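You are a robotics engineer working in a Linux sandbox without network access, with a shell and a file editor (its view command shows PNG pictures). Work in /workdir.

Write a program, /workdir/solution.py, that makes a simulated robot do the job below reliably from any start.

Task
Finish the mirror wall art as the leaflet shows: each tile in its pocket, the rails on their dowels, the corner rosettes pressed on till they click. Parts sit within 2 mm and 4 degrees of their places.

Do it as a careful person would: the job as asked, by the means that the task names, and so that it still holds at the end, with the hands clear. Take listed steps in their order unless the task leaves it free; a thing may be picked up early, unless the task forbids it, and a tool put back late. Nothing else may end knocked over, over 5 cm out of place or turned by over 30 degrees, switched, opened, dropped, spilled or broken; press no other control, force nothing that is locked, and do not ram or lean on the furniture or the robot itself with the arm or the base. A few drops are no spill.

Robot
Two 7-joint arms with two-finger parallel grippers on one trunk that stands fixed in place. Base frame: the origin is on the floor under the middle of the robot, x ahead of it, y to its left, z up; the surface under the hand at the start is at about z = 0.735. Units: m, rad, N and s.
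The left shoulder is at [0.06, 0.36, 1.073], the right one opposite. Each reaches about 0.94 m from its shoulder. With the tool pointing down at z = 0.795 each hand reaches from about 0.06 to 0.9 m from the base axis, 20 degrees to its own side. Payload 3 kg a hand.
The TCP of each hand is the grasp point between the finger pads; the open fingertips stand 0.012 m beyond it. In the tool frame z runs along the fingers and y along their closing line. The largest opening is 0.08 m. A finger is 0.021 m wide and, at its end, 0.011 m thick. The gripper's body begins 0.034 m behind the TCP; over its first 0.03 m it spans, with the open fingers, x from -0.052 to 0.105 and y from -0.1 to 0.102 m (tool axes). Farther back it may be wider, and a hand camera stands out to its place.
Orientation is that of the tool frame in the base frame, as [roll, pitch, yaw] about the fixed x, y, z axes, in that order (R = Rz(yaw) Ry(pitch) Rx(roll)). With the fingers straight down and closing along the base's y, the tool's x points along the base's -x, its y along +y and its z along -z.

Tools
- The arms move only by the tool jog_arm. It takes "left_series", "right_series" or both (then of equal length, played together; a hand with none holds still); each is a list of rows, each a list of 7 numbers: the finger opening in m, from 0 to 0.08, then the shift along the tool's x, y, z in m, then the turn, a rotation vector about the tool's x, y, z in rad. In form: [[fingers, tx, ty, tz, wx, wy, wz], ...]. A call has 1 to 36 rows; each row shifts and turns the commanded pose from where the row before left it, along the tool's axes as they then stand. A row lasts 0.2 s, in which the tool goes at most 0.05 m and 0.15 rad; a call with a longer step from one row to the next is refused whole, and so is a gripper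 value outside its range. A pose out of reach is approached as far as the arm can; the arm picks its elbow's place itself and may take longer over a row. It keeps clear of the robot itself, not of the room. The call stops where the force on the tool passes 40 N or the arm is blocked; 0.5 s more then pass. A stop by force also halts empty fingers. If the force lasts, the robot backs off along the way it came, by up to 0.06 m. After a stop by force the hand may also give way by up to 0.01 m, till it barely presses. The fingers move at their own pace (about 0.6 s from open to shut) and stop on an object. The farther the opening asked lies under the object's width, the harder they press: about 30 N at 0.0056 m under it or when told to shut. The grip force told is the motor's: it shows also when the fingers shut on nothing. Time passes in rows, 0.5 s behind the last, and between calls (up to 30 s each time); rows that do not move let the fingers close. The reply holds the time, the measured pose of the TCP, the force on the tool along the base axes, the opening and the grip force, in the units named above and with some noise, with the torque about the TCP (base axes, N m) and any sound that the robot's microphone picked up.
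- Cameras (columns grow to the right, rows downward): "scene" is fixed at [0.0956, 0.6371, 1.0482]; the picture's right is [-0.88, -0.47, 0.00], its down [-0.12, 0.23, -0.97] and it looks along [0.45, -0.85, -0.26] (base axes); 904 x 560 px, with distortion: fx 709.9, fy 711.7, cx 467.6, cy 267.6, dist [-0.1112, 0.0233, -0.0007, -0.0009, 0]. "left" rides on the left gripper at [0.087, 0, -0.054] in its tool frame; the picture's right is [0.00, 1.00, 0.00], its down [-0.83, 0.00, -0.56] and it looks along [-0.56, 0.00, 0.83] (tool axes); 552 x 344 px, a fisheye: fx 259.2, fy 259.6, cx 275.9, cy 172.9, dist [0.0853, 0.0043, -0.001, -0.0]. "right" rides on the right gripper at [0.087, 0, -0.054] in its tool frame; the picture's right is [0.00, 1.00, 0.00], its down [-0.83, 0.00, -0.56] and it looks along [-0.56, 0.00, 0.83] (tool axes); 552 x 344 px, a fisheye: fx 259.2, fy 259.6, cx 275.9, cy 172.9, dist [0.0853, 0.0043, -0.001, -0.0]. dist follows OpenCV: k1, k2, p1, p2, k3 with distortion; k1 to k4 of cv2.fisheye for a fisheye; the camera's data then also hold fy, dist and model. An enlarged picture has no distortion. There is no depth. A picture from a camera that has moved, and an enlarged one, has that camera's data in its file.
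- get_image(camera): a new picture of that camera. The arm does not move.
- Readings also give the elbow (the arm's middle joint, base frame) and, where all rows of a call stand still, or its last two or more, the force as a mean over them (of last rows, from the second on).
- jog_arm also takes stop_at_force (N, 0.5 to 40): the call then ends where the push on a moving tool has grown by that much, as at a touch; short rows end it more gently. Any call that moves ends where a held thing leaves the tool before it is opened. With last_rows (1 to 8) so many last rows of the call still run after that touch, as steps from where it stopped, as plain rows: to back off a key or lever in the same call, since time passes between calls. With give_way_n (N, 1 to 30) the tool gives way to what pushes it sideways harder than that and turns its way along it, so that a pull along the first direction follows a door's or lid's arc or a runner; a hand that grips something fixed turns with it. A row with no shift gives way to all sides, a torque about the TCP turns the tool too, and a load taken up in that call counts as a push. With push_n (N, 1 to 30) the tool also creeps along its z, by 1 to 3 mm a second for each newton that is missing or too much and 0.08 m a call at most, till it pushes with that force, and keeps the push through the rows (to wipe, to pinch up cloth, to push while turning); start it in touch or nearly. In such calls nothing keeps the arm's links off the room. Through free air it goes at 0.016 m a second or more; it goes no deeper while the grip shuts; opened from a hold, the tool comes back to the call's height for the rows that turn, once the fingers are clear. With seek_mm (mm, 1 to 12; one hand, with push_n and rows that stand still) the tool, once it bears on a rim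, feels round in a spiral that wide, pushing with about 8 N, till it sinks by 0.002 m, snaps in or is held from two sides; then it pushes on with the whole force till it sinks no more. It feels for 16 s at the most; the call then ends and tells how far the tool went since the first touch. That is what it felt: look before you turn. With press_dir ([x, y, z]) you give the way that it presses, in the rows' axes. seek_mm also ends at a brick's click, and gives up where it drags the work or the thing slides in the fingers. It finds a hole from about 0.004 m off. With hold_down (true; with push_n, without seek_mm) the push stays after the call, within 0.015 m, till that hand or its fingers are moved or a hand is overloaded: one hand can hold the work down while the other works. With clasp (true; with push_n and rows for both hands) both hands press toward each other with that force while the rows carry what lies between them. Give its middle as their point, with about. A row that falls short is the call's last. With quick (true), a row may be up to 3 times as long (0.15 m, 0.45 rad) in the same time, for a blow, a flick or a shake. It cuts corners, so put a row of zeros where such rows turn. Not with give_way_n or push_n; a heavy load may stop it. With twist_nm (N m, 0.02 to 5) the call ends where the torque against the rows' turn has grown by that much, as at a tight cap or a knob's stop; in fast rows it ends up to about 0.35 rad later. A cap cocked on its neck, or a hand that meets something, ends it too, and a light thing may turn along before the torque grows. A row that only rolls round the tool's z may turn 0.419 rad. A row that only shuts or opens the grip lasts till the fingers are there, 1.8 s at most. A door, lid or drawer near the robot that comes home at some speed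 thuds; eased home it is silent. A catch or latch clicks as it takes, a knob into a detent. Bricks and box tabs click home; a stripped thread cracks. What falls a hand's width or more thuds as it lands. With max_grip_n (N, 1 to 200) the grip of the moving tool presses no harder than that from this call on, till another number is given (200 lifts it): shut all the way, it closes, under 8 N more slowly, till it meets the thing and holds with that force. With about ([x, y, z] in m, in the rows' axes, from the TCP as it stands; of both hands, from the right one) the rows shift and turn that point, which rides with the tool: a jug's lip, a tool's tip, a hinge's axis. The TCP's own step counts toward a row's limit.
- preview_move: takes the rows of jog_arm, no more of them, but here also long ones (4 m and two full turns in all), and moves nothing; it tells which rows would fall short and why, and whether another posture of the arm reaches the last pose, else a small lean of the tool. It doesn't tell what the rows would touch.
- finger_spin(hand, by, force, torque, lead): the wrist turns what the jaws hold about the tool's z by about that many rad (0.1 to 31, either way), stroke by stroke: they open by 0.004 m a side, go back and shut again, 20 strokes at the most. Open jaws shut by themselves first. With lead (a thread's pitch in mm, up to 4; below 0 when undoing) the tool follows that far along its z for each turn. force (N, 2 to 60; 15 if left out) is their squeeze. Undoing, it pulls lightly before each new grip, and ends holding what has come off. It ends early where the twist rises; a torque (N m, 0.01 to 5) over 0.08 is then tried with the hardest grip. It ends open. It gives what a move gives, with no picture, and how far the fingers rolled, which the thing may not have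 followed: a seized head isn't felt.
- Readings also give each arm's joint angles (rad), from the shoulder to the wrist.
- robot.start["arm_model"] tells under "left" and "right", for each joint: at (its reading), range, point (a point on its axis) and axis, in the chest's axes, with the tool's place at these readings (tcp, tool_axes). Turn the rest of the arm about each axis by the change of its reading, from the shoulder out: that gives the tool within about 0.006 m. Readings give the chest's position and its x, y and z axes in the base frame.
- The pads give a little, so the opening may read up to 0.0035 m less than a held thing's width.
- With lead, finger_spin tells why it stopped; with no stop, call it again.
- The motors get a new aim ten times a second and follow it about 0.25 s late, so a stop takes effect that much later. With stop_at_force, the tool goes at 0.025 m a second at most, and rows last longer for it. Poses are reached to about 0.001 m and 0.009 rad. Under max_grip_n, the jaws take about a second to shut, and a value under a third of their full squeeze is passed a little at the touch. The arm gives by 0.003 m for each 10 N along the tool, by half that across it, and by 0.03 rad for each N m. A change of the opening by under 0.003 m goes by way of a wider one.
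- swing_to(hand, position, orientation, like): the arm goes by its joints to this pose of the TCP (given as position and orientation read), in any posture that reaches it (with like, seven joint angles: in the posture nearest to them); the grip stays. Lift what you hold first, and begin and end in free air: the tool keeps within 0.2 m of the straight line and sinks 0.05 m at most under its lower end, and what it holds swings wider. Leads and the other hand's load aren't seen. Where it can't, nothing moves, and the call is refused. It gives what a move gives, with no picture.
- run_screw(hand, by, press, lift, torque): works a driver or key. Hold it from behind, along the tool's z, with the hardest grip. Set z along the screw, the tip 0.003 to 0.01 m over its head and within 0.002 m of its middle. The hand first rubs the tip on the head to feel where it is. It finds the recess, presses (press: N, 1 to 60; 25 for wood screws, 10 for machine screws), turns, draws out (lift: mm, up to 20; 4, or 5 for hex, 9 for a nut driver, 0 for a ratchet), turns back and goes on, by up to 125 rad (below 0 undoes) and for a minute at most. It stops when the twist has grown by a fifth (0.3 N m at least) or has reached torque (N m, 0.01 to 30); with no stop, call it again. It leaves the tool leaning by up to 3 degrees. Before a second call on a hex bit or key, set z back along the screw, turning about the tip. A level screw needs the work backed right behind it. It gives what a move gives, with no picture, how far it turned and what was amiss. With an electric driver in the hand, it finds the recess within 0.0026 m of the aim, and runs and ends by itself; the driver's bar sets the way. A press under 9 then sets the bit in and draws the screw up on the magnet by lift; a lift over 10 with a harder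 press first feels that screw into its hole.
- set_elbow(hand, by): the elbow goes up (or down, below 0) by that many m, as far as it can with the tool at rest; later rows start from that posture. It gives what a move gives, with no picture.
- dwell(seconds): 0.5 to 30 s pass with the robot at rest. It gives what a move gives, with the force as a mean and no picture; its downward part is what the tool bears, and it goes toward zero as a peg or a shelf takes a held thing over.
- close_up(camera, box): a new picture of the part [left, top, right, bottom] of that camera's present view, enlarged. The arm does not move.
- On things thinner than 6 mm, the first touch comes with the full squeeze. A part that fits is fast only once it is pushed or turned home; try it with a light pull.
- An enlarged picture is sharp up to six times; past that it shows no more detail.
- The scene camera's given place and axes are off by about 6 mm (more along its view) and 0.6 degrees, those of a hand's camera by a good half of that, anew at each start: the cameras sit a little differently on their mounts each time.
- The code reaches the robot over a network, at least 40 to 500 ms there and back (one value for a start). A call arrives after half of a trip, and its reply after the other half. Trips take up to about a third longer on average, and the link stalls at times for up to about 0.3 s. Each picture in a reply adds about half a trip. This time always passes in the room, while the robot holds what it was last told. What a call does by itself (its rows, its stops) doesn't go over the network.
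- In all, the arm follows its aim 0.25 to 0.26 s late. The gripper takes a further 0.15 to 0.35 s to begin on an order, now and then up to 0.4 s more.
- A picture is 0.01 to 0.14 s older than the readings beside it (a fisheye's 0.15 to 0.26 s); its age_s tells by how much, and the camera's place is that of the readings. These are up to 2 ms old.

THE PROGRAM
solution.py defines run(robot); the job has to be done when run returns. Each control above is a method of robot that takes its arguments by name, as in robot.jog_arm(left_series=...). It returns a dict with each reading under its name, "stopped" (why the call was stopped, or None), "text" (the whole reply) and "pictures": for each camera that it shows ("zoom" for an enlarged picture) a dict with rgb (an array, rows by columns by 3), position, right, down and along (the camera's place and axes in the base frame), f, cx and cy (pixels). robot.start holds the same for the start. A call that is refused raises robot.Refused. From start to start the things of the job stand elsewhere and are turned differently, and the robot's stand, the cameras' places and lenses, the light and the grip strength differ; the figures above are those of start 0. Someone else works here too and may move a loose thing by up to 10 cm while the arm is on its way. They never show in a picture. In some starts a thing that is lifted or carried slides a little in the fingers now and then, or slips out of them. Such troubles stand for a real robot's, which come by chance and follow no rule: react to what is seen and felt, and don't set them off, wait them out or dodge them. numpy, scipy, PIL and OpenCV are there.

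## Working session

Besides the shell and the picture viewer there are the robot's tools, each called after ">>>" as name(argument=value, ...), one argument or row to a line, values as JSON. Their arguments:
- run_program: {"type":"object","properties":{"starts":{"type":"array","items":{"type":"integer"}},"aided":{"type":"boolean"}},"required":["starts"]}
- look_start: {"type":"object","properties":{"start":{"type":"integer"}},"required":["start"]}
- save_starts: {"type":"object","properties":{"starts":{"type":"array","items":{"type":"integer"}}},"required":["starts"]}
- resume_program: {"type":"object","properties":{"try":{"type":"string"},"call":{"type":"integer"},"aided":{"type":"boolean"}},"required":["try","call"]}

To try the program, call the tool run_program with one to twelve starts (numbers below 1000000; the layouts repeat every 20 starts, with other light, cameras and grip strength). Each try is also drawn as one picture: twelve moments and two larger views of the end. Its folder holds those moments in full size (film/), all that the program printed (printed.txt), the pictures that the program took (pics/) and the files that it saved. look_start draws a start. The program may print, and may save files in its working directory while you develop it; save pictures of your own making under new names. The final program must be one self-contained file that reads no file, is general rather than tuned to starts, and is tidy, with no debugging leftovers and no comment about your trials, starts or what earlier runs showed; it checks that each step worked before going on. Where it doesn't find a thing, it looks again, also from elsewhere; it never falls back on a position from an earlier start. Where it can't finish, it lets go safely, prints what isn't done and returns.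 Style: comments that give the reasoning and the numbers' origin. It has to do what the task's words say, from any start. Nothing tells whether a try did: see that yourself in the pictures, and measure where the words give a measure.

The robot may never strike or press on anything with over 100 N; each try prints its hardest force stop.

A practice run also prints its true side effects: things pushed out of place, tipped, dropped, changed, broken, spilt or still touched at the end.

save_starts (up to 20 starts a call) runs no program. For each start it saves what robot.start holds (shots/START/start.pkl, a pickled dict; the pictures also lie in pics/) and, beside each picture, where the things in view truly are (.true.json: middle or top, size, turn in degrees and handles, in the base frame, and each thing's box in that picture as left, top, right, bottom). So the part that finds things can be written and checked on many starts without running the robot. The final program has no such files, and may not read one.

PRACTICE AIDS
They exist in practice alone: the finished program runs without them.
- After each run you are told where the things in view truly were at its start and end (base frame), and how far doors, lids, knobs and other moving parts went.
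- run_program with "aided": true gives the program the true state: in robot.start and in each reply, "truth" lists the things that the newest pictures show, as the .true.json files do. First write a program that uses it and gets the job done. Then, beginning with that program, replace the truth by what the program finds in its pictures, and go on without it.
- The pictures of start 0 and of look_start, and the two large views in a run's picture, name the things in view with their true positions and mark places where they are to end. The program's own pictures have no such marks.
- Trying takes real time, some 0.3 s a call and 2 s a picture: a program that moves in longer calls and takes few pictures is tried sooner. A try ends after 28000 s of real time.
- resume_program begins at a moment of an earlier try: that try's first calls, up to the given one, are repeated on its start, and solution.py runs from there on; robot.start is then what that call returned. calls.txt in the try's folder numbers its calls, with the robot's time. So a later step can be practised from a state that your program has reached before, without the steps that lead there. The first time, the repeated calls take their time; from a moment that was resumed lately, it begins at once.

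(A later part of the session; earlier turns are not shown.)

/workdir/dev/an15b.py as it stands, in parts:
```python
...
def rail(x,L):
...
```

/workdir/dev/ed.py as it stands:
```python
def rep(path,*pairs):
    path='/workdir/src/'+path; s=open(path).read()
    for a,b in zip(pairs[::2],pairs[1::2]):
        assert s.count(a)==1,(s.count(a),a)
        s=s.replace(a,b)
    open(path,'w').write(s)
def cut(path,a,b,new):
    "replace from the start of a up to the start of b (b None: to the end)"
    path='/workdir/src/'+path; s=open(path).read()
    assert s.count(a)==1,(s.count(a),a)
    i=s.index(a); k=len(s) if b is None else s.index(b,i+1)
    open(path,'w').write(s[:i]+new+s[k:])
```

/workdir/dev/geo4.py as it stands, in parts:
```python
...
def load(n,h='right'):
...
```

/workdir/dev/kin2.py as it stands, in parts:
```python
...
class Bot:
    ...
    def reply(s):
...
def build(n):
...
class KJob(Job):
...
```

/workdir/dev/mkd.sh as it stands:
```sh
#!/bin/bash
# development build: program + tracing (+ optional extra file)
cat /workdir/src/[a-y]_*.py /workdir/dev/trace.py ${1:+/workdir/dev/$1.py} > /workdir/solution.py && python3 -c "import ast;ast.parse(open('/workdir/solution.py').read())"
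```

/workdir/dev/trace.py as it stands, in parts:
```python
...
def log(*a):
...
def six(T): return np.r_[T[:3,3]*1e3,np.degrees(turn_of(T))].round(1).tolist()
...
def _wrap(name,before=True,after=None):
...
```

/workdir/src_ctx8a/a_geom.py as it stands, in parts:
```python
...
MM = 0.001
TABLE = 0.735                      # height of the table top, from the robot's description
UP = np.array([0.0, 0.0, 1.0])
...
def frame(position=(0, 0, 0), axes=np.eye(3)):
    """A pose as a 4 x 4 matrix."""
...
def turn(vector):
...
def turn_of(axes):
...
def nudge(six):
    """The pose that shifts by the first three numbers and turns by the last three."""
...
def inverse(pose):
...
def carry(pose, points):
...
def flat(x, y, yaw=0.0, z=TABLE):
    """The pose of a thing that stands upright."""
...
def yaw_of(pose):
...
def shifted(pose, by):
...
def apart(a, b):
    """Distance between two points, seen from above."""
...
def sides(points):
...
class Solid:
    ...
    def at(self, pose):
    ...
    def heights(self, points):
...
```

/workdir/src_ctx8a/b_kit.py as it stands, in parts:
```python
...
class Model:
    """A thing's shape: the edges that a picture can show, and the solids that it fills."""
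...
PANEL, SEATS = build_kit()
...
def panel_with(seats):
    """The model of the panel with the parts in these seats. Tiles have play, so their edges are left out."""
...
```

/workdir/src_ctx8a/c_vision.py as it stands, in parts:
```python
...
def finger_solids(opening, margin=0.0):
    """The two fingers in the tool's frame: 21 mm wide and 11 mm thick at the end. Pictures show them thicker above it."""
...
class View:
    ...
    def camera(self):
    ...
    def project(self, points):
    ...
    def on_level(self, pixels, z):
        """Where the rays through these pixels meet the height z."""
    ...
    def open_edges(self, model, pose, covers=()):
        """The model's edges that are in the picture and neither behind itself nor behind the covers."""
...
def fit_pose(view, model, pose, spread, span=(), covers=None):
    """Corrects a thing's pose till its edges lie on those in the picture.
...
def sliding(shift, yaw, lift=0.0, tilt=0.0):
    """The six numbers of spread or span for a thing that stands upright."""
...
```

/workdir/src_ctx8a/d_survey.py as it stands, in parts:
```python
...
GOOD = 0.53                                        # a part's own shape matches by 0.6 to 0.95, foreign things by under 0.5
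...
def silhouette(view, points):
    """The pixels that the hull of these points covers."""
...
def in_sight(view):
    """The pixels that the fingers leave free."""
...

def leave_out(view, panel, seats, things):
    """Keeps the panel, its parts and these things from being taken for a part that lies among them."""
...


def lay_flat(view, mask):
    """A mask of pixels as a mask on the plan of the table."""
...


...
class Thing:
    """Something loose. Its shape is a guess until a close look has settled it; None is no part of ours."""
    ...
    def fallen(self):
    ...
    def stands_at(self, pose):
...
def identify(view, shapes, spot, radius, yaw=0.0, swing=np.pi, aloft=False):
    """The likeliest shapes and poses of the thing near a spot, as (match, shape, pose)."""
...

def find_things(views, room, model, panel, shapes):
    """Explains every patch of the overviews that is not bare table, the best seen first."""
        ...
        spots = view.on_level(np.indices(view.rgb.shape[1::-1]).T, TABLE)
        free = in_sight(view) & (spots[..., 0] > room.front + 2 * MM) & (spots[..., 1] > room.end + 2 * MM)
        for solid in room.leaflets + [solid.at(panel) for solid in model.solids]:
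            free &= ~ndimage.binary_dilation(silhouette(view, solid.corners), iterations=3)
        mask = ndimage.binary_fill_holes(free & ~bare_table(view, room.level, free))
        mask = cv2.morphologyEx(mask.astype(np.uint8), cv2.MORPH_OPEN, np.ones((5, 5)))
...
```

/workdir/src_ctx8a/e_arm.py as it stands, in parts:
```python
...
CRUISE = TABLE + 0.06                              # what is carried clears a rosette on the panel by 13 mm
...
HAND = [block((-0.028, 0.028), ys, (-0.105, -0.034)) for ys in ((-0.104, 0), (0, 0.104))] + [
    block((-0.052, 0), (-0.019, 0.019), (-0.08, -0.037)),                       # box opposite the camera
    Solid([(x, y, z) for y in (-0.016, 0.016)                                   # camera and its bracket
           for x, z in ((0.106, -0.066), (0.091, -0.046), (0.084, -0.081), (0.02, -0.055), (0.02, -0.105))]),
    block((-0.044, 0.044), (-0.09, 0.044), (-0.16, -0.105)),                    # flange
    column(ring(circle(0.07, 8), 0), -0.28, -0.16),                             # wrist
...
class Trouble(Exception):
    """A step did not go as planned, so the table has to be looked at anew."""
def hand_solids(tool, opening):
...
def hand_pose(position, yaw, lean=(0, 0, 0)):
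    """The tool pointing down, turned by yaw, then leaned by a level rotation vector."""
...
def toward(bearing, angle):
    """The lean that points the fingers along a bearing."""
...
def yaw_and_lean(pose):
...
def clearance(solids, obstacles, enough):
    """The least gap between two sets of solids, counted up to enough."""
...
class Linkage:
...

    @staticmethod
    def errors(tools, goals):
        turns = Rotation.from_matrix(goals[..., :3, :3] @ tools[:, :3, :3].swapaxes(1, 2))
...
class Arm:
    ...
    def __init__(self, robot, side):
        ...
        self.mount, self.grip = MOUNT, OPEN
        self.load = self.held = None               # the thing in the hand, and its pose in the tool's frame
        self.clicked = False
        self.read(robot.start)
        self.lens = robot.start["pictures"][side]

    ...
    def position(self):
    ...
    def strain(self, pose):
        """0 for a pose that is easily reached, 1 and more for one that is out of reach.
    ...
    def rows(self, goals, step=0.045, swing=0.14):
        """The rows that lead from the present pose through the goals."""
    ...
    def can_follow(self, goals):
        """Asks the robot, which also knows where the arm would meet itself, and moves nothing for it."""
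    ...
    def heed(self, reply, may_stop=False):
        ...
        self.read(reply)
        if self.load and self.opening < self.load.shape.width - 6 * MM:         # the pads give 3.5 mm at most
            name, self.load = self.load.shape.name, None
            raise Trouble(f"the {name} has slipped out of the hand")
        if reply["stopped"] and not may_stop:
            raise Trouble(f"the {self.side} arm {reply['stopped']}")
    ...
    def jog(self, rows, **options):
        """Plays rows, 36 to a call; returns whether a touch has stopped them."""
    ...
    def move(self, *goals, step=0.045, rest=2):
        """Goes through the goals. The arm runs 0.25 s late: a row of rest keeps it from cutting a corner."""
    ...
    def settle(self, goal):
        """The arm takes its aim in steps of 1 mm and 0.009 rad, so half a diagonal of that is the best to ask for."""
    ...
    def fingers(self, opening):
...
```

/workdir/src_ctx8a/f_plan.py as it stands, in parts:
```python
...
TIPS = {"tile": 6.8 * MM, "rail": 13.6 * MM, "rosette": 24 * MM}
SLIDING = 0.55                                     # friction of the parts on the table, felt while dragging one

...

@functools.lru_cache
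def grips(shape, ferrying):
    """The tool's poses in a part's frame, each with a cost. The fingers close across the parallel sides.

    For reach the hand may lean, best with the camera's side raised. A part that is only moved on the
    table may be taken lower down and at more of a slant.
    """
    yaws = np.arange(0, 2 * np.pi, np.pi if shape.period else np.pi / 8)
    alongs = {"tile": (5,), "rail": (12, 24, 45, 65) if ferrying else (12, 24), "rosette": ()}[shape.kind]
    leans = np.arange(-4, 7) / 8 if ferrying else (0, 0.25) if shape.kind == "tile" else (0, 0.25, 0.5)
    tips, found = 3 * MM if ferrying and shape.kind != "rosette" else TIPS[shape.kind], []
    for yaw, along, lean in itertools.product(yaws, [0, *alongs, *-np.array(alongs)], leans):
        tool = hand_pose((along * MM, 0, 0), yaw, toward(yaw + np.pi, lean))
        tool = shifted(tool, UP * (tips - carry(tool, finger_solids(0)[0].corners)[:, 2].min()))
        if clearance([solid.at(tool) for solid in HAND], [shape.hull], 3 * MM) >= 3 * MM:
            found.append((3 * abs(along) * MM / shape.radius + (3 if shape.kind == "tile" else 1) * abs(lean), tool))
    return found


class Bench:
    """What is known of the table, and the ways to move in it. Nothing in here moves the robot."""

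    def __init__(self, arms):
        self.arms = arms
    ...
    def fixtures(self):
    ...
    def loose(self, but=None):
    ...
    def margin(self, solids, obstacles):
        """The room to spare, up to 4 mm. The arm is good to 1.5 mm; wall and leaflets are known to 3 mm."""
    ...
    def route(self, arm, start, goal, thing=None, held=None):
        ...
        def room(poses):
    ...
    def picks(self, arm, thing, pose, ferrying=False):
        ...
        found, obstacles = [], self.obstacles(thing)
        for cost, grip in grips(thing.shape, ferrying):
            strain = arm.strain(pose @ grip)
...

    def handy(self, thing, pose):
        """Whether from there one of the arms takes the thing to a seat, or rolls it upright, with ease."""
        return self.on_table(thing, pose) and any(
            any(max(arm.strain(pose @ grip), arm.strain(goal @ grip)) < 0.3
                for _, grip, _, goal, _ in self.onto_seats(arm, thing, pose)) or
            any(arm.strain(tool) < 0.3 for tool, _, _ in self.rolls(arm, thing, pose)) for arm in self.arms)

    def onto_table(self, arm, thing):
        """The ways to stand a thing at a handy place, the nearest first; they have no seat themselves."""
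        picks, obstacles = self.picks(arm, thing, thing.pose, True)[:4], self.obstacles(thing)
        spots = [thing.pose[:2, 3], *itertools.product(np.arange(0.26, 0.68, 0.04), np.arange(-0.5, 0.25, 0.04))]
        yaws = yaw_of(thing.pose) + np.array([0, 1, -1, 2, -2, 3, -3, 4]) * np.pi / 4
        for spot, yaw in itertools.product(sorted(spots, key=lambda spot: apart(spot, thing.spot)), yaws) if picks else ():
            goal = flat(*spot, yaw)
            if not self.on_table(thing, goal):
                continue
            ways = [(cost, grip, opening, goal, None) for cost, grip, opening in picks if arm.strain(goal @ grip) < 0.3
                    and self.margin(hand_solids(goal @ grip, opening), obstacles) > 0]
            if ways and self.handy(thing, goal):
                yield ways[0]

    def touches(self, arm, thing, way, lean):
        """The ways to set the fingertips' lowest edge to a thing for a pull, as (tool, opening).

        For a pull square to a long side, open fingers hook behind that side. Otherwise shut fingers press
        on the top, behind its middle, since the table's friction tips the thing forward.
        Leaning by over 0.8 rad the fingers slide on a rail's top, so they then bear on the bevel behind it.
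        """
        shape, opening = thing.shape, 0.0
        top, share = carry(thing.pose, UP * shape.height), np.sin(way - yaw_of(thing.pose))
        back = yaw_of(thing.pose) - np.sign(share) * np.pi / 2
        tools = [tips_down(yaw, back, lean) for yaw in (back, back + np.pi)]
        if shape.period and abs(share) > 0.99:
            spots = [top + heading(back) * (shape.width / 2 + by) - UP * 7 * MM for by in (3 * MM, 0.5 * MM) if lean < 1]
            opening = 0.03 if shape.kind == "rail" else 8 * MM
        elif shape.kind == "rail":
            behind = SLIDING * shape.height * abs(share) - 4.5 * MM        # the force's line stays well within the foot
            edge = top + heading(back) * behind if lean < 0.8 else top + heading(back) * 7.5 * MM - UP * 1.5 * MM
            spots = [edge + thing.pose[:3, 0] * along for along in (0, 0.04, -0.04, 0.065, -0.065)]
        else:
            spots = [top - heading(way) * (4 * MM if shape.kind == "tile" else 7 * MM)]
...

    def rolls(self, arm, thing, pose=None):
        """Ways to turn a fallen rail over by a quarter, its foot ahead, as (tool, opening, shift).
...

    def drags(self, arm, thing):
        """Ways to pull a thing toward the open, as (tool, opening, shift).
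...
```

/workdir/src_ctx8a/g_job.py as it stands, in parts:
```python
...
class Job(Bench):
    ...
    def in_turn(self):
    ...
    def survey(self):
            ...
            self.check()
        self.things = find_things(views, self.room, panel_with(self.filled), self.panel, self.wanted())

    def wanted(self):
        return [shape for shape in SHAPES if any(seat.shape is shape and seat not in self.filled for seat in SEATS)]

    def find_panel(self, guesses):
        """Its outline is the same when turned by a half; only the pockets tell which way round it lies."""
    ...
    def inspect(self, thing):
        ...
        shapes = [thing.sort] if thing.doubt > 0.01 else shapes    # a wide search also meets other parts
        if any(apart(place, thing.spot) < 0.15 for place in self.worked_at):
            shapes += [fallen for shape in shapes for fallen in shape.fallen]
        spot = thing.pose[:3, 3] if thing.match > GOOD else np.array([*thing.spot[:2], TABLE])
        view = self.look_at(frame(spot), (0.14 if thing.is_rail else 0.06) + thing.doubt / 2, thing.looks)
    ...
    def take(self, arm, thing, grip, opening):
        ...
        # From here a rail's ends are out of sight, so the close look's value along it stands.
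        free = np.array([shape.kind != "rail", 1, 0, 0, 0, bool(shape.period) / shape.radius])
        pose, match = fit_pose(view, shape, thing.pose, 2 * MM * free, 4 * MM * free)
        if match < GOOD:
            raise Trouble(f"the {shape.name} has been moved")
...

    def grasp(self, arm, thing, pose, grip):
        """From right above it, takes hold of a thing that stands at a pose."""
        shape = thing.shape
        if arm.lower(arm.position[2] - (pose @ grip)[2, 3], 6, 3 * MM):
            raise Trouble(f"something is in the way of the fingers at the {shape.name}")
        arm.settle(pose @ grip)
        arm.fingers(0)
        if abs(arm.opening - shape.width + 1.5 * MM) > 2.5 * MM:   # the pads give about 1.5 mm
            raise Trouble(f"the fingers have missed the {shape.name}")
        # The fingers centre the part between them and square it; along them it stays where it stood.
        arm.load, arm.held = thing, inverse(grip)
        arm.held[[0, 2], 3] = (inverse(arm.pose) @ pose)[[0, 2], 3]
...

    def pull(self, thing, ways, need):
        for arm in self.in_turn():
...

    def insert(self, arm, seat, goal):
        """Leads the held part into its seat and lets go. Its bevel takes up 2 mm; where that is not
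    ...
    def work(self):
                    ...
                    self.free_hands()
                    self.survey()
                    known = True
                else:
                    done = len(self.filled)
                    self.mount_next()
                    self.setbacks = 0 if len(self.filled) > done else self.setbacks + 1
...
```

```bash
cd /workdir/dev; cat > _e.py <<'EOF'
from ed import *
# ---- arm
rep('e_arm.py',
"""        self.load = self.held = None               # the thing in the hand, and its pose in the tool's frame
        self.clicked = False
""","""        self.load = self.held = None               # the thing in the hand, and its pose in the tool's frame
        self.span, self.clicked = 0.0, False       # the opening with that thing between the fingers
        self.dropped = set()                       # the sorts of part that have slipped out of this hand
""",
"""        if self.load and self.opening < self.load.shape.width - 6 * MM:         # the pads give 3.5 mm at most
            name, self.load = self.load.shape.name, None
            raise Trouble(f"the {name} has slipped out of the hand")
""","""        if self.load and self.opening < self.span - 4.5 * MM:      # the pads give 3.5 mm at most
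            sort, self.load = self.load.sort, None
            self.dropped.add(sort)
            raise Trouble(f"the {sort.name} has slipped out of the hand")
""")
# ---- plan
rep('f_plan.py',
"""SLIDING = 0.55 """,
"""# The grips (yaw, place along it, lean) from which a fallen part is stood up. A rail is taken off its middle, to leave
# room for the other hand. A rosette has to be turned by 1.36 rad, and the hand can lean from -0.55 to 0.8 rad.
TURNING = {"rail": [(0, -45, 0), (np.pi, 45, 0)], "rosette": [(0, 5, 0.8), (np.pi, 5, -0.55)]}
SLIDING = 0.55 """)
cut('f_plan.py',"@functools.lru_cache\ndef grips","class Bench:",'''@functools.lru_cache
def grips(shape, ferrying=False, aloft=False):
    """The tool's poses in a part's frame, each with a cost. The fingers close across the parallel sides.

    For reach the hand may lean, best with the camera's side raised. A part that is only moved on the
    table may be taken lower down and at more of a slant.
    """
    yaws = np.arange(0, 2 * np.pi, np.pi if shape.period else np.pi / 8)
    alongs = {"tile": (5,), "rail": (12, 24, 45, 65) if ferrying else (12, 24), "rosette": ()}[shape.kind]
    leans = np.arange(-4, 7) / 8 if ferrying else (0, 0.25) if shape.kind == "tile" else (0, 0.25, 0.5)
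    choices, found = itertools.product(yaws, [0, *alongs, *-np.array(alongs)], leans), []
    tips = 3 * MM if ferrying and not aloft and shape.kind != "rosette" else TIPS[shape.kind]
    if shape.upright is not shape:
        choices, tips = choices if ferrying else TURNING[shape.kind], 7 * MM
    for yaw, along, lean in choices:
        tool = hand_pose((along * MM, 0, 0), yaw, toward(yaw + np.pi, lean))
        tool = shifted(tool, UP * (tips - carry(tool, finger_solids(0)[0].corners)[:, 2].min()))
        if clearance([solid.at(tool) for solid in HAND], [shape.hull], 3 * MM) >= 3 * MM:
            found.append((3 * abs(along) * MM / shape.radius + (3 if shape.kind == "tile" else 1) * abs(lean), tool))
    return found


''')
rep('f_plan.py',"grips(thing.shape, ferrying):","grips(thing.shape, ferrying, thing.aloft):")
cut('f_plan.py',"    def handy(","    def touches(",'''    def handy(self, thing, pose):
        """Whether from there one of the arms takes the thing to a seat, or stands it up, with ease."""
        def strains(arm):
            if thing.fallen:
                return (arm.strain(pose @ grip) for _, grip, _ in self.picks(arm, thing, pose))
            return (max(arm.strain(pose @ grip), arm.strain(goal @ grip))
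                    for _, grip, _, goal, _ in self.onto_seats(arm, thing, pose))

        return self.on_table(thing, pose) and any(strain < 0.3 for arm in self.arms for strain in strains(arm))

    def onto_table(self, arm, thing, picks, shape):
        """The ways to stand a thing on the table as one of its shapes, the nearest first; they have no seat.

        Unless the thing is turned over on the way, the place has to be a handy one.
        """
        obstacles, turned = self.obstacles(thing), shape.fall @ inverse(thing.shape.fall)
        spots = [thing.pose[:2, 3], *itertools.product(np.arange(0.26, 0.68, 0.04), np.arange(-0.5, 0.25, 0.04))]
        yaws = yaw_of(thing.pose) + np.array([0, 1, -1, 2, -2, 3, -3, 4]) * np.pi / 4
        for spot, yaw in itertools.product(sorted(spots, key=lambda spot: apart(spot, thing.spot)), yaws) if picks else ():
            goal = flat(*spot, yaw) @ turned
            if not self.on_table(thing, goal):
                continue
            ways = [(cost, grip, opening, goal, None) for cost, grip, opening in picks if arm.strain(goal @ grip) < 0.3
                    and self.margin(hand_solids(goal @ grip, opening), obstacles) > 0]
            if ways and (shape is not thing.shape or self.handy(thing, goal)):
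                yield ways[0]

    def passes(self, giver, taker, thing):
        """The ways to turn a fallen rail by a quarter about its length, as (the giver's way, the taker's way).

        One hand can't, for its lower finger would end under the rail. So two meet in the air before the
        chest, the rail level between them, each leaning by half the turn and with its camera outward.
        """
        shape = thing.sort if abs(thing.shape.fall[2, 2]) < 0.5 else thing.sort.fallen[0]
        turned = thing.shape.fall @ inverse(shape.fall)
        for cost, grip, opening in self.picks(giver, thing, thing.pose):
            other = turned @ flat(0, 0, np.pi, 0) @ grip
            onward = next(self.onto_table(taker, thing, [(cost, other, 0.035)], shape), None)
            for x in np.roll((0.44, 0.38, 0.5), self.setbacks) if onward else ():
                meeting = flat(x, 0.02, -np.sign(grip[0, 3]) * giver.mirror * np.pi / 2, 0.9)
                meeting = meeting @ frame(axes=turn(-turn_of(turned) / 2))
                if self.route(taker, meeting @ other, onward[3] @ other, thing, inverse(other)):
                    yield (cost, grip, opening, meeting, None), onward

''')
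cut('f_plan.py',"    def rolls(","    def drags(","")
# ---- survey
cut('d_survey.py',"def leave_out(","def lay_flat(","")
rep('d_survey.py',"""def find_things(""",'''def find_aloft(view, room, panel, seats, things, sort, pose, radius, swing):
    """Guesses at a part of this sort that lies on the panel, or leans on it, near a pose.

    Known edges are left out: those of the panel, of its parts, of the table and of things that stand apart.
    """
    built = [solid.at(panel) for solid in panel_with(seats).solids]
    model = Model(np.vstack([PANEL.edges] + [carry(seat.pose, seat.shape.edges) for seat in seats]), panel_with(seats).solids)
    width = int(3 * MM * view.f / np.linalg.norm(view.camera[:3, 3] - panel[:3, 3])) + 1
    view.heeded[:] = room.free_of(view, view.fingers() + [thing.solid for thing in things if thing.match > GOOD + 0.1 and
                                                          min(map(thing.solid.gap, built)) > 8 * MM], width)
    cv2.polylines(view.heeded, np.rint(view.project(carry(panel, view.open_edges(model, panel)))).astype(np.int32), False, 0, width)

    def rests(shape, pose):
        """Streaks in the panel's face also match by up to 0.64, but not at a height where a part could rest."""
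        points = carry(pose, shape.edges[:, 0])
        gap = min(solid.heights(points).max(1).min() for solid in built)
        return abs(gap) < 8 * MM and points[:, 2].min() > TABLE - 8 * MM and pose[2, 3] > TABLE + 3 * MM

    return [guess for guess in identify(view, [sort, *sort.fallen], pose[:3, 3], radius, yaw_of(pose), swing, True)
            if guess[0] > GOOD and rests(*guess[1:])]


def find_things(''',
"""        free = in_sight(view) & (spots[..., 0] > room.front + 2 * MM) & (spots[..., 1] > room.end + 2 * MM)
        for solid in room.leaflets + [solid.at(panel) for solid in model.solids]:
            free &= ~ndimage.binary_dilation(silhouette(view, solid.corners), iterations=3)
""","""        free = in_sight(view) & room.free_of(view, [solid.at(panel) for solid in model.solids], 3)
""",
"""    @staticmethod
    def has(""",'''    def free_of(self, view, solids, border):
        """The pixels that lie within the table's edges and this many pixels off the leaflets and these solids."""
        spots = view.on_level(np.indices(view.rgb.shape[1::-1]).T, TABLE)
        covered = np.any([silhouette(view, solid.corners) for solid in self.leaflets + solids], 0)
        return ((spots[..., 0] > self.front + 2 * MM) & (spots[..., 1] > self.end + 2 * MM) &
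                ~ndimage.binary_dilation(covered, iterations=border))

    @staticmethod
    def has(''')
# ---- job
rep('g_job.py',
"""        self.things = find_things(views, self.room, panel_with(self.filled), self.panel, self.wanted())

""","""        self.things = find_things(views, self.room, panel_with(self.filled), self.panel, self.wanted())

    def dropped(self):
        return [shape for shape in self.wanted() if any(shape in arm.dropped for arm in self.arms)]

""",
"""        if any(apart(place, thing.spot) < 0.15 for place in self.worked_at):
            shapes += [fallen for shape in shapes for fallen in shape.fallen]
""","""        near = any(apart(place, thing.spot) < 0.15 for place in self.worked_at)
        shapes += [fallen for shape in shapes if near or shape in self.dropped() for fallen in shape.fallen]
""",
"""        free = np.array([shape.kind != "rail", 1, 0, 0, 0, bool(shape.period) / shape.radius])
        pose, match = fit_pose(view, shape, thing.pose, 2 * MM * free, 4 * MM * free)
""","""        free = np.array([shape.kind != "rail", 1, thing.aloft, 0, 0, bool(shape.period) / shape.radius])
        pose, match = fit_pose(view, shape, thing.pose, 2 * MM * free + sliding(0, 0, 0, 0.03 * thing.aloft), 4 * MM * free)
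""")
cut('g_job.py',"    def grasp(","        # The fingers centre",'''    def grasp(self, arm, thing, pose, grip):
        """From right before it, takes hold of a thing that is at a pose."""
        name, width = thing.shape.name, np.ptp(thing.shape.corners @ grip[:3, 1])
        if arm.jog(arm.rows([pose @ grip], 3 * MM), stop_at_force=6):
            raise Trouble(f"something is in the way of the fingers at the {name}")
        arm.settle(pose @ grip)
        arm.fingers(0)
        if abs(arm.opening - width + 1.5 * MM) > 2.5 * MM:         # the pads give about 1.5 mm
            raise Trouble(f"the fingers have missed the {name}")
''')
rep('g_job.py',"arm.load, arm.held = thing, inverse(grip)","arm.load, arm.held, arm.span = thing, inverse(grip), arm.opening")
cut('g_job.py',"    def pull(","    def insert(",'''    def pull(self, thing, need):
        for arm in self.in_turn():
            for tool, opening, shift in itertools.islice(self.drags(arm, thing), 40):
                if self.can_do(arm, tool, [shifted(tool, shift)], need):
                    self.drag(arm, thing, tool, opening, shift)
                    return True
        return False

    def ferry(self, thing, need, upright=False):
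        """Carries a thing to another place on the table, and stands it up on the way if asked."""
        for arm in self.in_turn():
            picks = self.picks(arm, thing, thing.pose, not upright)[:4]
            ways = self.onto_table(arm, thing, picks, thing.sort if upright else thing.shape)
            way = self.rehearse(thing, zip(itertools.repeat(arm), ways), need)
            if way:
                self.take(arm, thing, *way[1:3])
                self.set_down(arm, way[3])
                return True
        return False

    def pass_over(self, thing, need):
        """Turns a fallen rail by passing it from hand to hand."""
        for giver, taker in itertools.permutations(self.in_turn()):
            for way, (_, grip, opening, goal, _) in self.passes(giver, taker, thing):
                if self.rehearse(thing, [(giver, way)], need):
                    self.take(giver, thing, *way[1:3])
                    self.travel(giver, way[3] @ inverse(giver.held))
                    self.take_over(giver, taker, grip, opening, goal)
                    self.set_down(taker, goal)
                    return True
        return False

    def take_over(self, giver, taker, grip, opening, goal):
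        """The second hand takes what the first holds out. However that goes, the hand that is left empty clears off."""
        thing, pose, back = giver.load, giver.pose @ giver.held, frame((0, 0, -0.04))
        self.working, taker.grip = taker, opening
        try:
            onward = self.route(taker, pose @ grip, goal @ grip, thing, inverse(grip))
            if not self.can_do(taker, pose @ grip @ back, onward, 0.0):
                raise Trouble(f"the {taker.side} hand does not reach the other")
            self.travel(taker, pose @ grip @ back)
            self.grasp(taker, thing, pose, grip)
            thing.stands_at(goal)                  # this hand could not lay it back where it came from
        finally:
            empty, full = (giver, taker) if taker.load else (taker, giver)
            self.working, empty.load = full, None
            empty.fingers(opening + 5 * MM)
            empty.move(empty.pose @ back, step=0.02)
            self.working = empty
            self.turn_to(full)

    def bring_near(self, thing, need):
        """Stands up, carries or drags a thing that can't go straight to its seat; returns whether it could."""
        stood = thing.fallen and (self.pass_over(thing, need) if thing.is_rail else self.ferry(thing, need, True))
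        return stood or self.ferry(thing, need) or self.pull(thing, need)

    def clear_panel(self, sort):
        """A part that has slipped may have landed on the panel, where the survey is blind. It goes back to the table."""
        pose = self.panel
        for wide, radius, swing in ((0.24, 0.2, np.pi), (sort.radius + 0.03, 0.025, 0.2)):
            view = self.look_at_panel(frame(pose[:3, 3]), wide, self.surveys % 2, None)
            guesses = find_aloft(view, self.room, self.panel, self.filled, self.things, sort, pose, radius, swing)
            if not guesses:
                return
            pose = guesses[0][2]
        thing = Thing(guesses)
        self.things = [other for other in self.things if other.solid.gap(thing.solid) > 0] + [thing]
        if not (self.ferry(thing, ROOMY) or self.ferry(thing, 0.0)):
            raise Trouble(f"a {sort.name} lies on the panel, out of reach")

''')
rep('g_job.py',"""                    self.survey()
                    known = True
""","""                    self.survey()
                    for sort in self.dropped():
                        self.clear_panel(sort)
                    known = True
""")
EOF
python3 _e.py && ./mkd.sh && echo ok; cat lib.py st2.py | head -70
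```

```text
ok
import glob,os,sys,pickle
_src=''.join(open(f).read() for f in sorted(glob.glob('/workdir/src/[a-y]_*.py')))
open('/workdir/dev/_lib.py','w').write(_src)
from _lib import *
import sv
from mont import mont
def mk(z,mount=None):
    cam=frame(z['position'],turn(turn_of(np.c_[z['right'],z['down'],z['along']])))
    return View(z,cam@inverse(MOUNT),MOUNT.copy() if mount is None else mount,0.08)
def draw(view,items,scale=1):
    im=cv2.resize(view.rgb[:,:,::-1].astype(np.uint8),None,fx=scale,fy=scale,interpolation=cv2.INTER_CUBIC)
    for model,pose,*c in items:
        for e in (view.project(carry(pose,view.open_edges(model,pose)))+.5)*scale-.5:
            a,b=e[0]*.7+e[1]*.3,e[0]*.3+e[1]*.7
            cv2.line(im,tuple(np.rint(a*16).astype(int)),tuple(np.rint(b*16).astype(int)),c[0] if c else (0,0,255),1,cv2.LINE_AA,4)
    return im[::-1,::-1].copy()
STARTS=[0,1,3,8,22,24,25,26,27,29,31,32,33,34,35,36]
def ld(path):
    z=pickle.load(open(path,'rb')); z['rgb']=cv2.imdecode(z['rgb'],1); return View(z,z['tool'],z['mount'],z['opening']),z
def six(T): return np.r_[T[:3,3]*1e3,np.degrees(turn_of(T))].round(2)
from lib import *
import lib,glob
def rundir(n): return sorted(glob.glob(f'/workdir/runs/02[789]_start{n}'))[-1]
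def state(n): return pickle.load(open(rundir(n)+'/state.pkl','rb'))
def plan(z,scale=480,title=''):
    im=np.full((int(.95*scale),int(1.3*scale),3),255,np.uint8)
    def px(p): p=np.atleast_2d(p); return np.rint(np.c_[(0.55-p[:,1])*scale,(1.05-p[:,0])*scale]).astype(np.int32)
    un=lambda a:np.unpackbits(a)[:PLAN.shape[0]*PLAN.shape[1]].reshape(PLAN.shape[:2])>0
    for m,c in ((z['room']['bare'],(235,235,235)),(z['room']['inland'],(255,230,200))):
        q=px(PLAN[un(m)]).clip(0,[im.shape[1]-1,im.shape[0]-1]); im[q[:,1],q[:,0]]=c
    for l in z['leaflets']: cv2.polylines(im,[cv2.convexHull(px(l))],True,(0,0,255),1)
    cv2.polylines(im,[px(carry(z['panel'],ring(rectangle(.149,.109),0)))],True,(0,0,0),1)
    cv2.line(im,*map(tuple,px([[0,z['room']['end']],[1.1,z['room']['end']]])),(0,0,0),2)
    cv2.line(im,*map(tuple,px([[z['room']['front'],-1],[z['room']['front'],1]])),(0,0,0),1)
    for g,c,settled,looks,m,name,pose in z['things']:
        cv2.polylines(im,[cv2.convexHull(px(c))],True,(0,140,0) if settled and name else (200,0,200),1)
    cv2.putText(im,title,(5,20),0,.7,(0,0,0),2)
    return im
if __name__=='__main__':
    ns=[int(a) for a in sys.argv[1:]]
    ims=[plan(state(n),title=str(n)) for n in ns]
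    cv2.imwrite('o.png',np.vstack([np.hstack(ims[k:k+3]) for k in range(0,len(ims),3)]))
```

```bash
cd /workdir/dev; cat > _e.py <<'EOF'
from ed import *
cut('g_job.py',"""        thing, pose, back = giver.load""","""            self.grasp(taker""",'''        thing, pose, back = giver.load, giver.pose @ giver.held, frame((0, 0, -0.04))
        self.working, taker.grip, tool = taker, opening, pose @ grip
        try:
            onward = self.route(taker, tool, goal @ grip, thing, inverse(grip))
            if not (onward and self.prepare(taker, tool @ back, onward) and taker.can_follow([tool @ back, tool])):
                raise Trouble(f"the {taker.side} hand does not reach the other")
            self.travel(taker, tool @ back)
''')
EOF
python3 _e.py; cat > kin3.py <<'EOF'
"kin2 with fallen parts"
from kin2 import *
import kin2
def grasp(s,arm,thing,pose,grip):
    arm.move(pose@grip,step=.005); arm.load,arm.held=thing,inverse(grip)
    g=[a for a in s.arms if a is not arm][0]
    s.bot.out.append(f'  PASS to {arm.side} {thing.shape.name} x {pose[0,3]:.2f} gap {clearance(hand_solids(arm.pose,.04),hand_solids(g.pose,.04),.1):.3f}')
KJob.grasp=grasp
def one(n):
    j=build(n); t=time.process_time(); slow=0; rng=np.random.default_rng(n)
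    j.filled=[s for s in SEATS if s.step<5]; j.things=[t for t in j.things if not(t.shape and t.shape.kind=='tile')]
    rails=sorted([t for t in j.things if t.is_rail],key=lambda t:-t.spot[1]); ros=[t for t in j.things if t.shape and t.shape.kind=='rosette']
    for t_,k in ((rails[0],n%3),(ros[n%len(ros)],0)):
        t_.shape=t_.shape.fallen[k]
        for _ in range(200):
            p=flat(*(t_.pose[:2,3]*.6+j.panel[:2,3]*.4+rng.normal(0,.06,2)),yaw_of(t_.pose)+rng.normal(0,.4 if t_.is_rail else 3))
            if j.on_table(t_,p): break
        else: p=t_.pose
        t_.stands_at(p); t_.guesses=[(.8,t_.shape,p)]
    try:
        for k in range(30):
            if len(j.filled)==len(SEATS): break
            t0=time.process_time(); j.mount_next(); slow=max(slow,time.process_time()-t0)
        j.park(j.working)
    except Trouble as e: j.bot.out.append(f'  TROUBLE {e}')
    out=[o for o in j.bot.out if 'seat' not in o]
    return '\n'.join([f'L{n} filled {len(j.filled)} worst {j.bot.worst:.3f} swings {j.bot.swings} {j.bot.seq} cpu {time.process_time()-t:.0f} slowest {slow:.0f}']+out[:12])
if __name__=='__main__':
    from multiprocessing import Pool
    for r in Pool(2).imap(one,[int(a) for a in sys.argv[1:]] or range(20)): print(r,flush=True)
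EOF
export OMP_NUM_THREADS=1 OPENBLAS_NUM_THREADS=1; time python3 kin3.py 0 1 2 3 4 5 6 7 2>&1 | cut -c1-220
```

```text
L0 filled 18 worst 0.038 swings 4 RRR||RRRRR cpu 11 slowest 1
  DRAG right short rail [ 0.444 -0.598] wall 42 hook lean 0.85 shift [-22.  72.]
  PASS to left long rail on its side x 0.44 gap 0.018
  FERRY left long rail on its side [ 0.48 -0.41] lean 0.00 open 12 -> [ 0.46 -0.01]
  FERRY right rosette on its side [ 0.66 -0.34] lean 0.12 open 12 -> [ 0.66 -0.38]
  FERRY right rosette on its side [ 0.66 -0.38] lean 0.55 open 12 -> [ 0.66 -0.36]
L1 filled 18 worst 0.022 swings 3 RR|L|RRRRR cpu 14 slowest 3
  DRAG right short rail [ 0.466 -0.655] wall 34 hook lean 0.95 shift [-16.  47.]
  PASS to left long rail on its other side x 0.44 gap 0.018
  FERRY left long rail on its other side [ 0.45 -0.48] lean 0.00 open 12 -> [ 0.59 -0.05]
  DRAG right short rail [ 0.45  -0.607] wall 82 hook lean -0.30 shift [-32.  95.]
  !! right gap 0.079@(0, 0) miss 0.013 low 0.000 hand 0.020 from [ 0.5  -0.41  0.9 ] to [ 0.48 -0.25  1.01] q [ 1.3 -0.5 -1.   2.5 -0.5  1.  -0.4] load None
  FERRY right rosette on its side [ 0.51 -0.07] lean 0.55 open 12 -> [ 0.51 -0.09]
L2 filled 18 worst 0.056 swings 2 RR||RRRRRR cpu 12 slowest 1
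  DRAG right short rail [ 0.546 -0.556] wall 84 hook lean -0.30 shift [ 0. 75.]
  FERRY right long rail upside down [ 0.53 -0.42] lean 0.12 open 4 -> [ 0.54 -0.46]
  PASS to left long rail upside down x 0.44 gap 0.018
  FERRY left long rail upside down [ 0.54 -0.46] lean 0.00 open 12 -> [0.53 0.03]
  PASS to right long rail on its side x 0.44 gap 0.018
  FERRY right long rail on its side [0.54 0.02] lean 0.00 open 12 -> [0.53 0.03]
  DRAG right short rail [ 0.54  -0.613] wall 27 hook lean 0.95 shift [-14.  99.]
  FERRY right rosette on its side [ 0.68 -0.19] lean 0.55 open 12 -> [ 0.66 -0.08]
L3 filled 18 worst 0.001 swings 5 RR||RRRRRR cpu 12 slowest 1
  DRAG right short rail [ 0.474 -0.539] wall 101 hook lean -0.30 shift [ 2. 75.]
  PASS to left long rail on its side x 0.44 gap 0.018
  FERRY left long rail on its side [ 0.62 -0.42] lean 0.00 open 12 -> [ 0.67 -0.05]
  DRAG right short rail [ 0.486 -0.597] wall 42 hook lean 0.85 shift [11. 99.]
  FERRY right rosette on its side [ 0.73 -0.28] lean 0.00 open 12 -> [ 0.66 -0.42]
  FERRY right rosette on its side [ 0.66 -0.42] lean 0.55 open 12 -> [ 0.67 -0.48]
L4 filled 18 worst 0.007 swings 11 R|L|RRRRRR cpu 50 slowest 17
  PASS to left long rail on its other side x 0.44 gap 0.018
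  FERRY left long rail on its other side [ 0.4  -0.46] lean 0.00 open 12 -> [ 0.49 -0.14]
  DRAG right short rail [ 0.428 -0.564] wall 77 hook lean -0.30 shift [ -9. 100.]
  DRAG right short rail [ 0.312 -0.623] wall 18 press lean 1.05 shift [31. 25.]
  DRAG right short rail [ 0.329 -0.61 ] wall 31 hook lean 0.95 shift [ -6. 100.]
  FERRY right rosette on its side [ 0.59 -0.33] lean 0.25 open 12 -> [ 0.58 -0.34]
  FERRY right rosette on its side [ 0.58 -0.34] lean 0.55 open 12 -> [ 0.59 -0.31]
L5 filled 18 worst 0.038 swings 4 RRR||RRRRR cpu 15 slowest 2
  DRAG right short rail [ 0.505 -0.562] wall 78 hook lean -0.30 shift [ -8. 100.]
  PASS to left long rail upside down x 0.44 gap 0.018
  FERRY left long rail upside down [ 0.51 -0.42] lean 0.00 open 12 -> [0.5  0.03]
  PASS to right long rail on its side x 0.44 gap 0.018
  FERRY right long rail on its side [0.5  0.02] lean 0.00 open 12 -> [0.5  0.03]
  raise elbow
  FERRY right rosette on its side [ 0.74 -0.28] lean 0.13 open 12 -> [ 0.74 -0.28]
  !! right gap 0.062@(0, 0) miss 0.039 low 0.000 hand 0.020 from [ 0.73 -0.28  0.76] to [ 0.66 -0.42  0.76] q [-0.5  1.   0.5  1.3 -0.4  1.4 -2.9] load rosette on its side
  FERRY right rosette on its side [ 0.73 -0.28] lean 0.80 open 12 -> [ 0.64 -0.42]
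L6 filled 18 worst 0.018 swings 15 RR|L|RRR|L|R cpu 60 slowest 34
  FERRY right short rail [ 0.39 -0.48] lean 0.25 open 4 -> [ 0.38 -0.46]
  PASS to left long rail on its side x 0.44 gap 0.018
  FERRY left long rail on its side [ 0.34 -0.38] lean 0.00 open 12 -> [ 0.51 -0.01]
  DRAG right short rail [ 0.377 -0.535] wall 55 hook lean 0.70 shift [-16.  99.]
  FERRY left rosette [0.65 0.09] lean 0.37 open 12 -> [0.62 0.1 ]
  FERRY right rosette on its side [ 0.52 -0.33] lean 0.00 open 12 -> [ 0.52 -0.33]
  !! right gap 0.083@(5, 5) miss 0.021 low 0.000 hand 0.020 from [ 0.48 -0.25  1.01] to [ 0.51 -0.33  0.79] q [ 0.1  0.4 -0.   2.4  2.6  0.2 -2.8] load None
  FERRY right rosette on its side [ 0.52 -0.33] lean 0.55 open 12 -> [ 0.5  -0.32]
L7 filled 18 worst 0.044 swings 5 RRR|LL|RRR cpu 20 slowest 5
  DRAG right short rail [ 0.441 -0.585] wall 55 hook lean 0.70 shift [ -8. 100.]
  PASS to left long rail on its other side x 0.44 gap 0.018
  FERRY left long rail on its other side [ 0.4  -0.42] lean 0.00 open 12 -> [ 0.38 -0.03]
  !! left gap 0.093@(6, 1) miss 0.015 low 0.000 hand 0.020 from [ 0.34 -0.02  0.78] to [0.48 0.25 1.01] q [-1.8  0.5  2.1  2.5 -0.6  1.   1.4] load None
  FERRY right rosette on its side [ 0.54 -0.  ] lean 0.00 open 12 -> [ 0.54 -0.  ]
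  FERRY right rosette on its side [ 0.54 -0.  ] lean 0.80 open 12 -> [ 0.52 -0.  ]
real	1m44.317s
user	3m14.625s
sys	0m0.309s
```

```bash
cd /workdir/dev; cat > xdrop.py <<'EOF'
# dev: injected drops, to practise the recovery
_SKIP=True
if _SKIP: SEATS[:]=[s for s in SEATS if s.step>=5]
_TODO={'rail':['topple','panel'],'rosette':['topple','panel']}
_ins=Job.insert
def _truth(arm,kind):
    r=arm.robot.get_image(camera='scene')
    return [(t['centre'],t['yaw'],t['tilt']) for t in r.get('truth',[]) if kind in t['name']]
def insert(self,arm,seat,goal):
    todo=_TODO.get(seat.shape.kind)
    if not todo: return _ins(self,arm,seat,goal)
    how=todo.pop(0); thing=arm.load; rng=np.random.default_rng(int(abs(arm.position[0])*1e6))
    if how=='topple':
        obst=self.fixtures()+self.loose(thing)+self.built()
        spots=[flat(x,y,yaw_of(thing.pose)) for x in np.arange(.34,.62,.04) for y in np.arange(-.5,.2,.04)]
        spots=[p for p in spots if arm.strain(p@inverse(arm.held))<.3 and self.on_table(thing,p)] or [thing.pose]
        p=max(spots,key=lambda p:clearance([thing.shape.hull.at(p)],obst,.08)-.05*apart(p[:3,3],thing.spot))
        top=shifted(p@inverse(arm.held),UP*(.085 if thing.is_rail else .03)); self.travel(arm,top)
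        if thing.is_rail: tilted=frame(top[:3,3],turn(p[:3,0]*rng.choice([-1.,1.]))@top[:3,:3])
        else: tilted=top@nudge((0,0,0,0,0,0)); y,l=yaw_and_lean(top); tilted=hand_pose(top[:3,3],y,l+toward(y+np.pi,.9))
        arm.move(tilted)
    else:
        p=self.panel@flat(rng.uniform(-.14,.14),rng.uniform(-.1,.1),0,0)
        top=shifted(flat(*p[:2,3],yaw_of(thing.pose)+rng.uniform(-.6,.6),CRUISE)@inverse(arm.held),0*UP)
        if arm.strain(top)>.5: top=flat(*self.panel[:2,3],yaw_of(thing.pose),CRUISE)@inverse(arm.held)
        self.travel(arm,top)
    arm.dropped.add(thing.sort); arm.load=None; arm.fingers(.07); arm.move(shifted(top,UP*.04))
    log('X dropped',how,thing,_truth(arm,seat.shape.kind))
    raise Trouble('injected drop')
Job.insert=insert
_wrap('clear_panel'); _wrap('take_over'); _wrap('grasp',False,lambda j,r,arm,*a:log('  grasped',arm,arm.opening,arm.reply['left_ft_force'],arm.reply['right_ft_force']))
_fa=find_aloft
def find_aloft(view,*a):
    g=_fa(view,*a); log('  aloft',view,[(round(float(m),2),s.name,six(p)) for m,s,p in g[:2]]); return g
EOF
./mkd.sh xdrop
```

```text
(no output)
```

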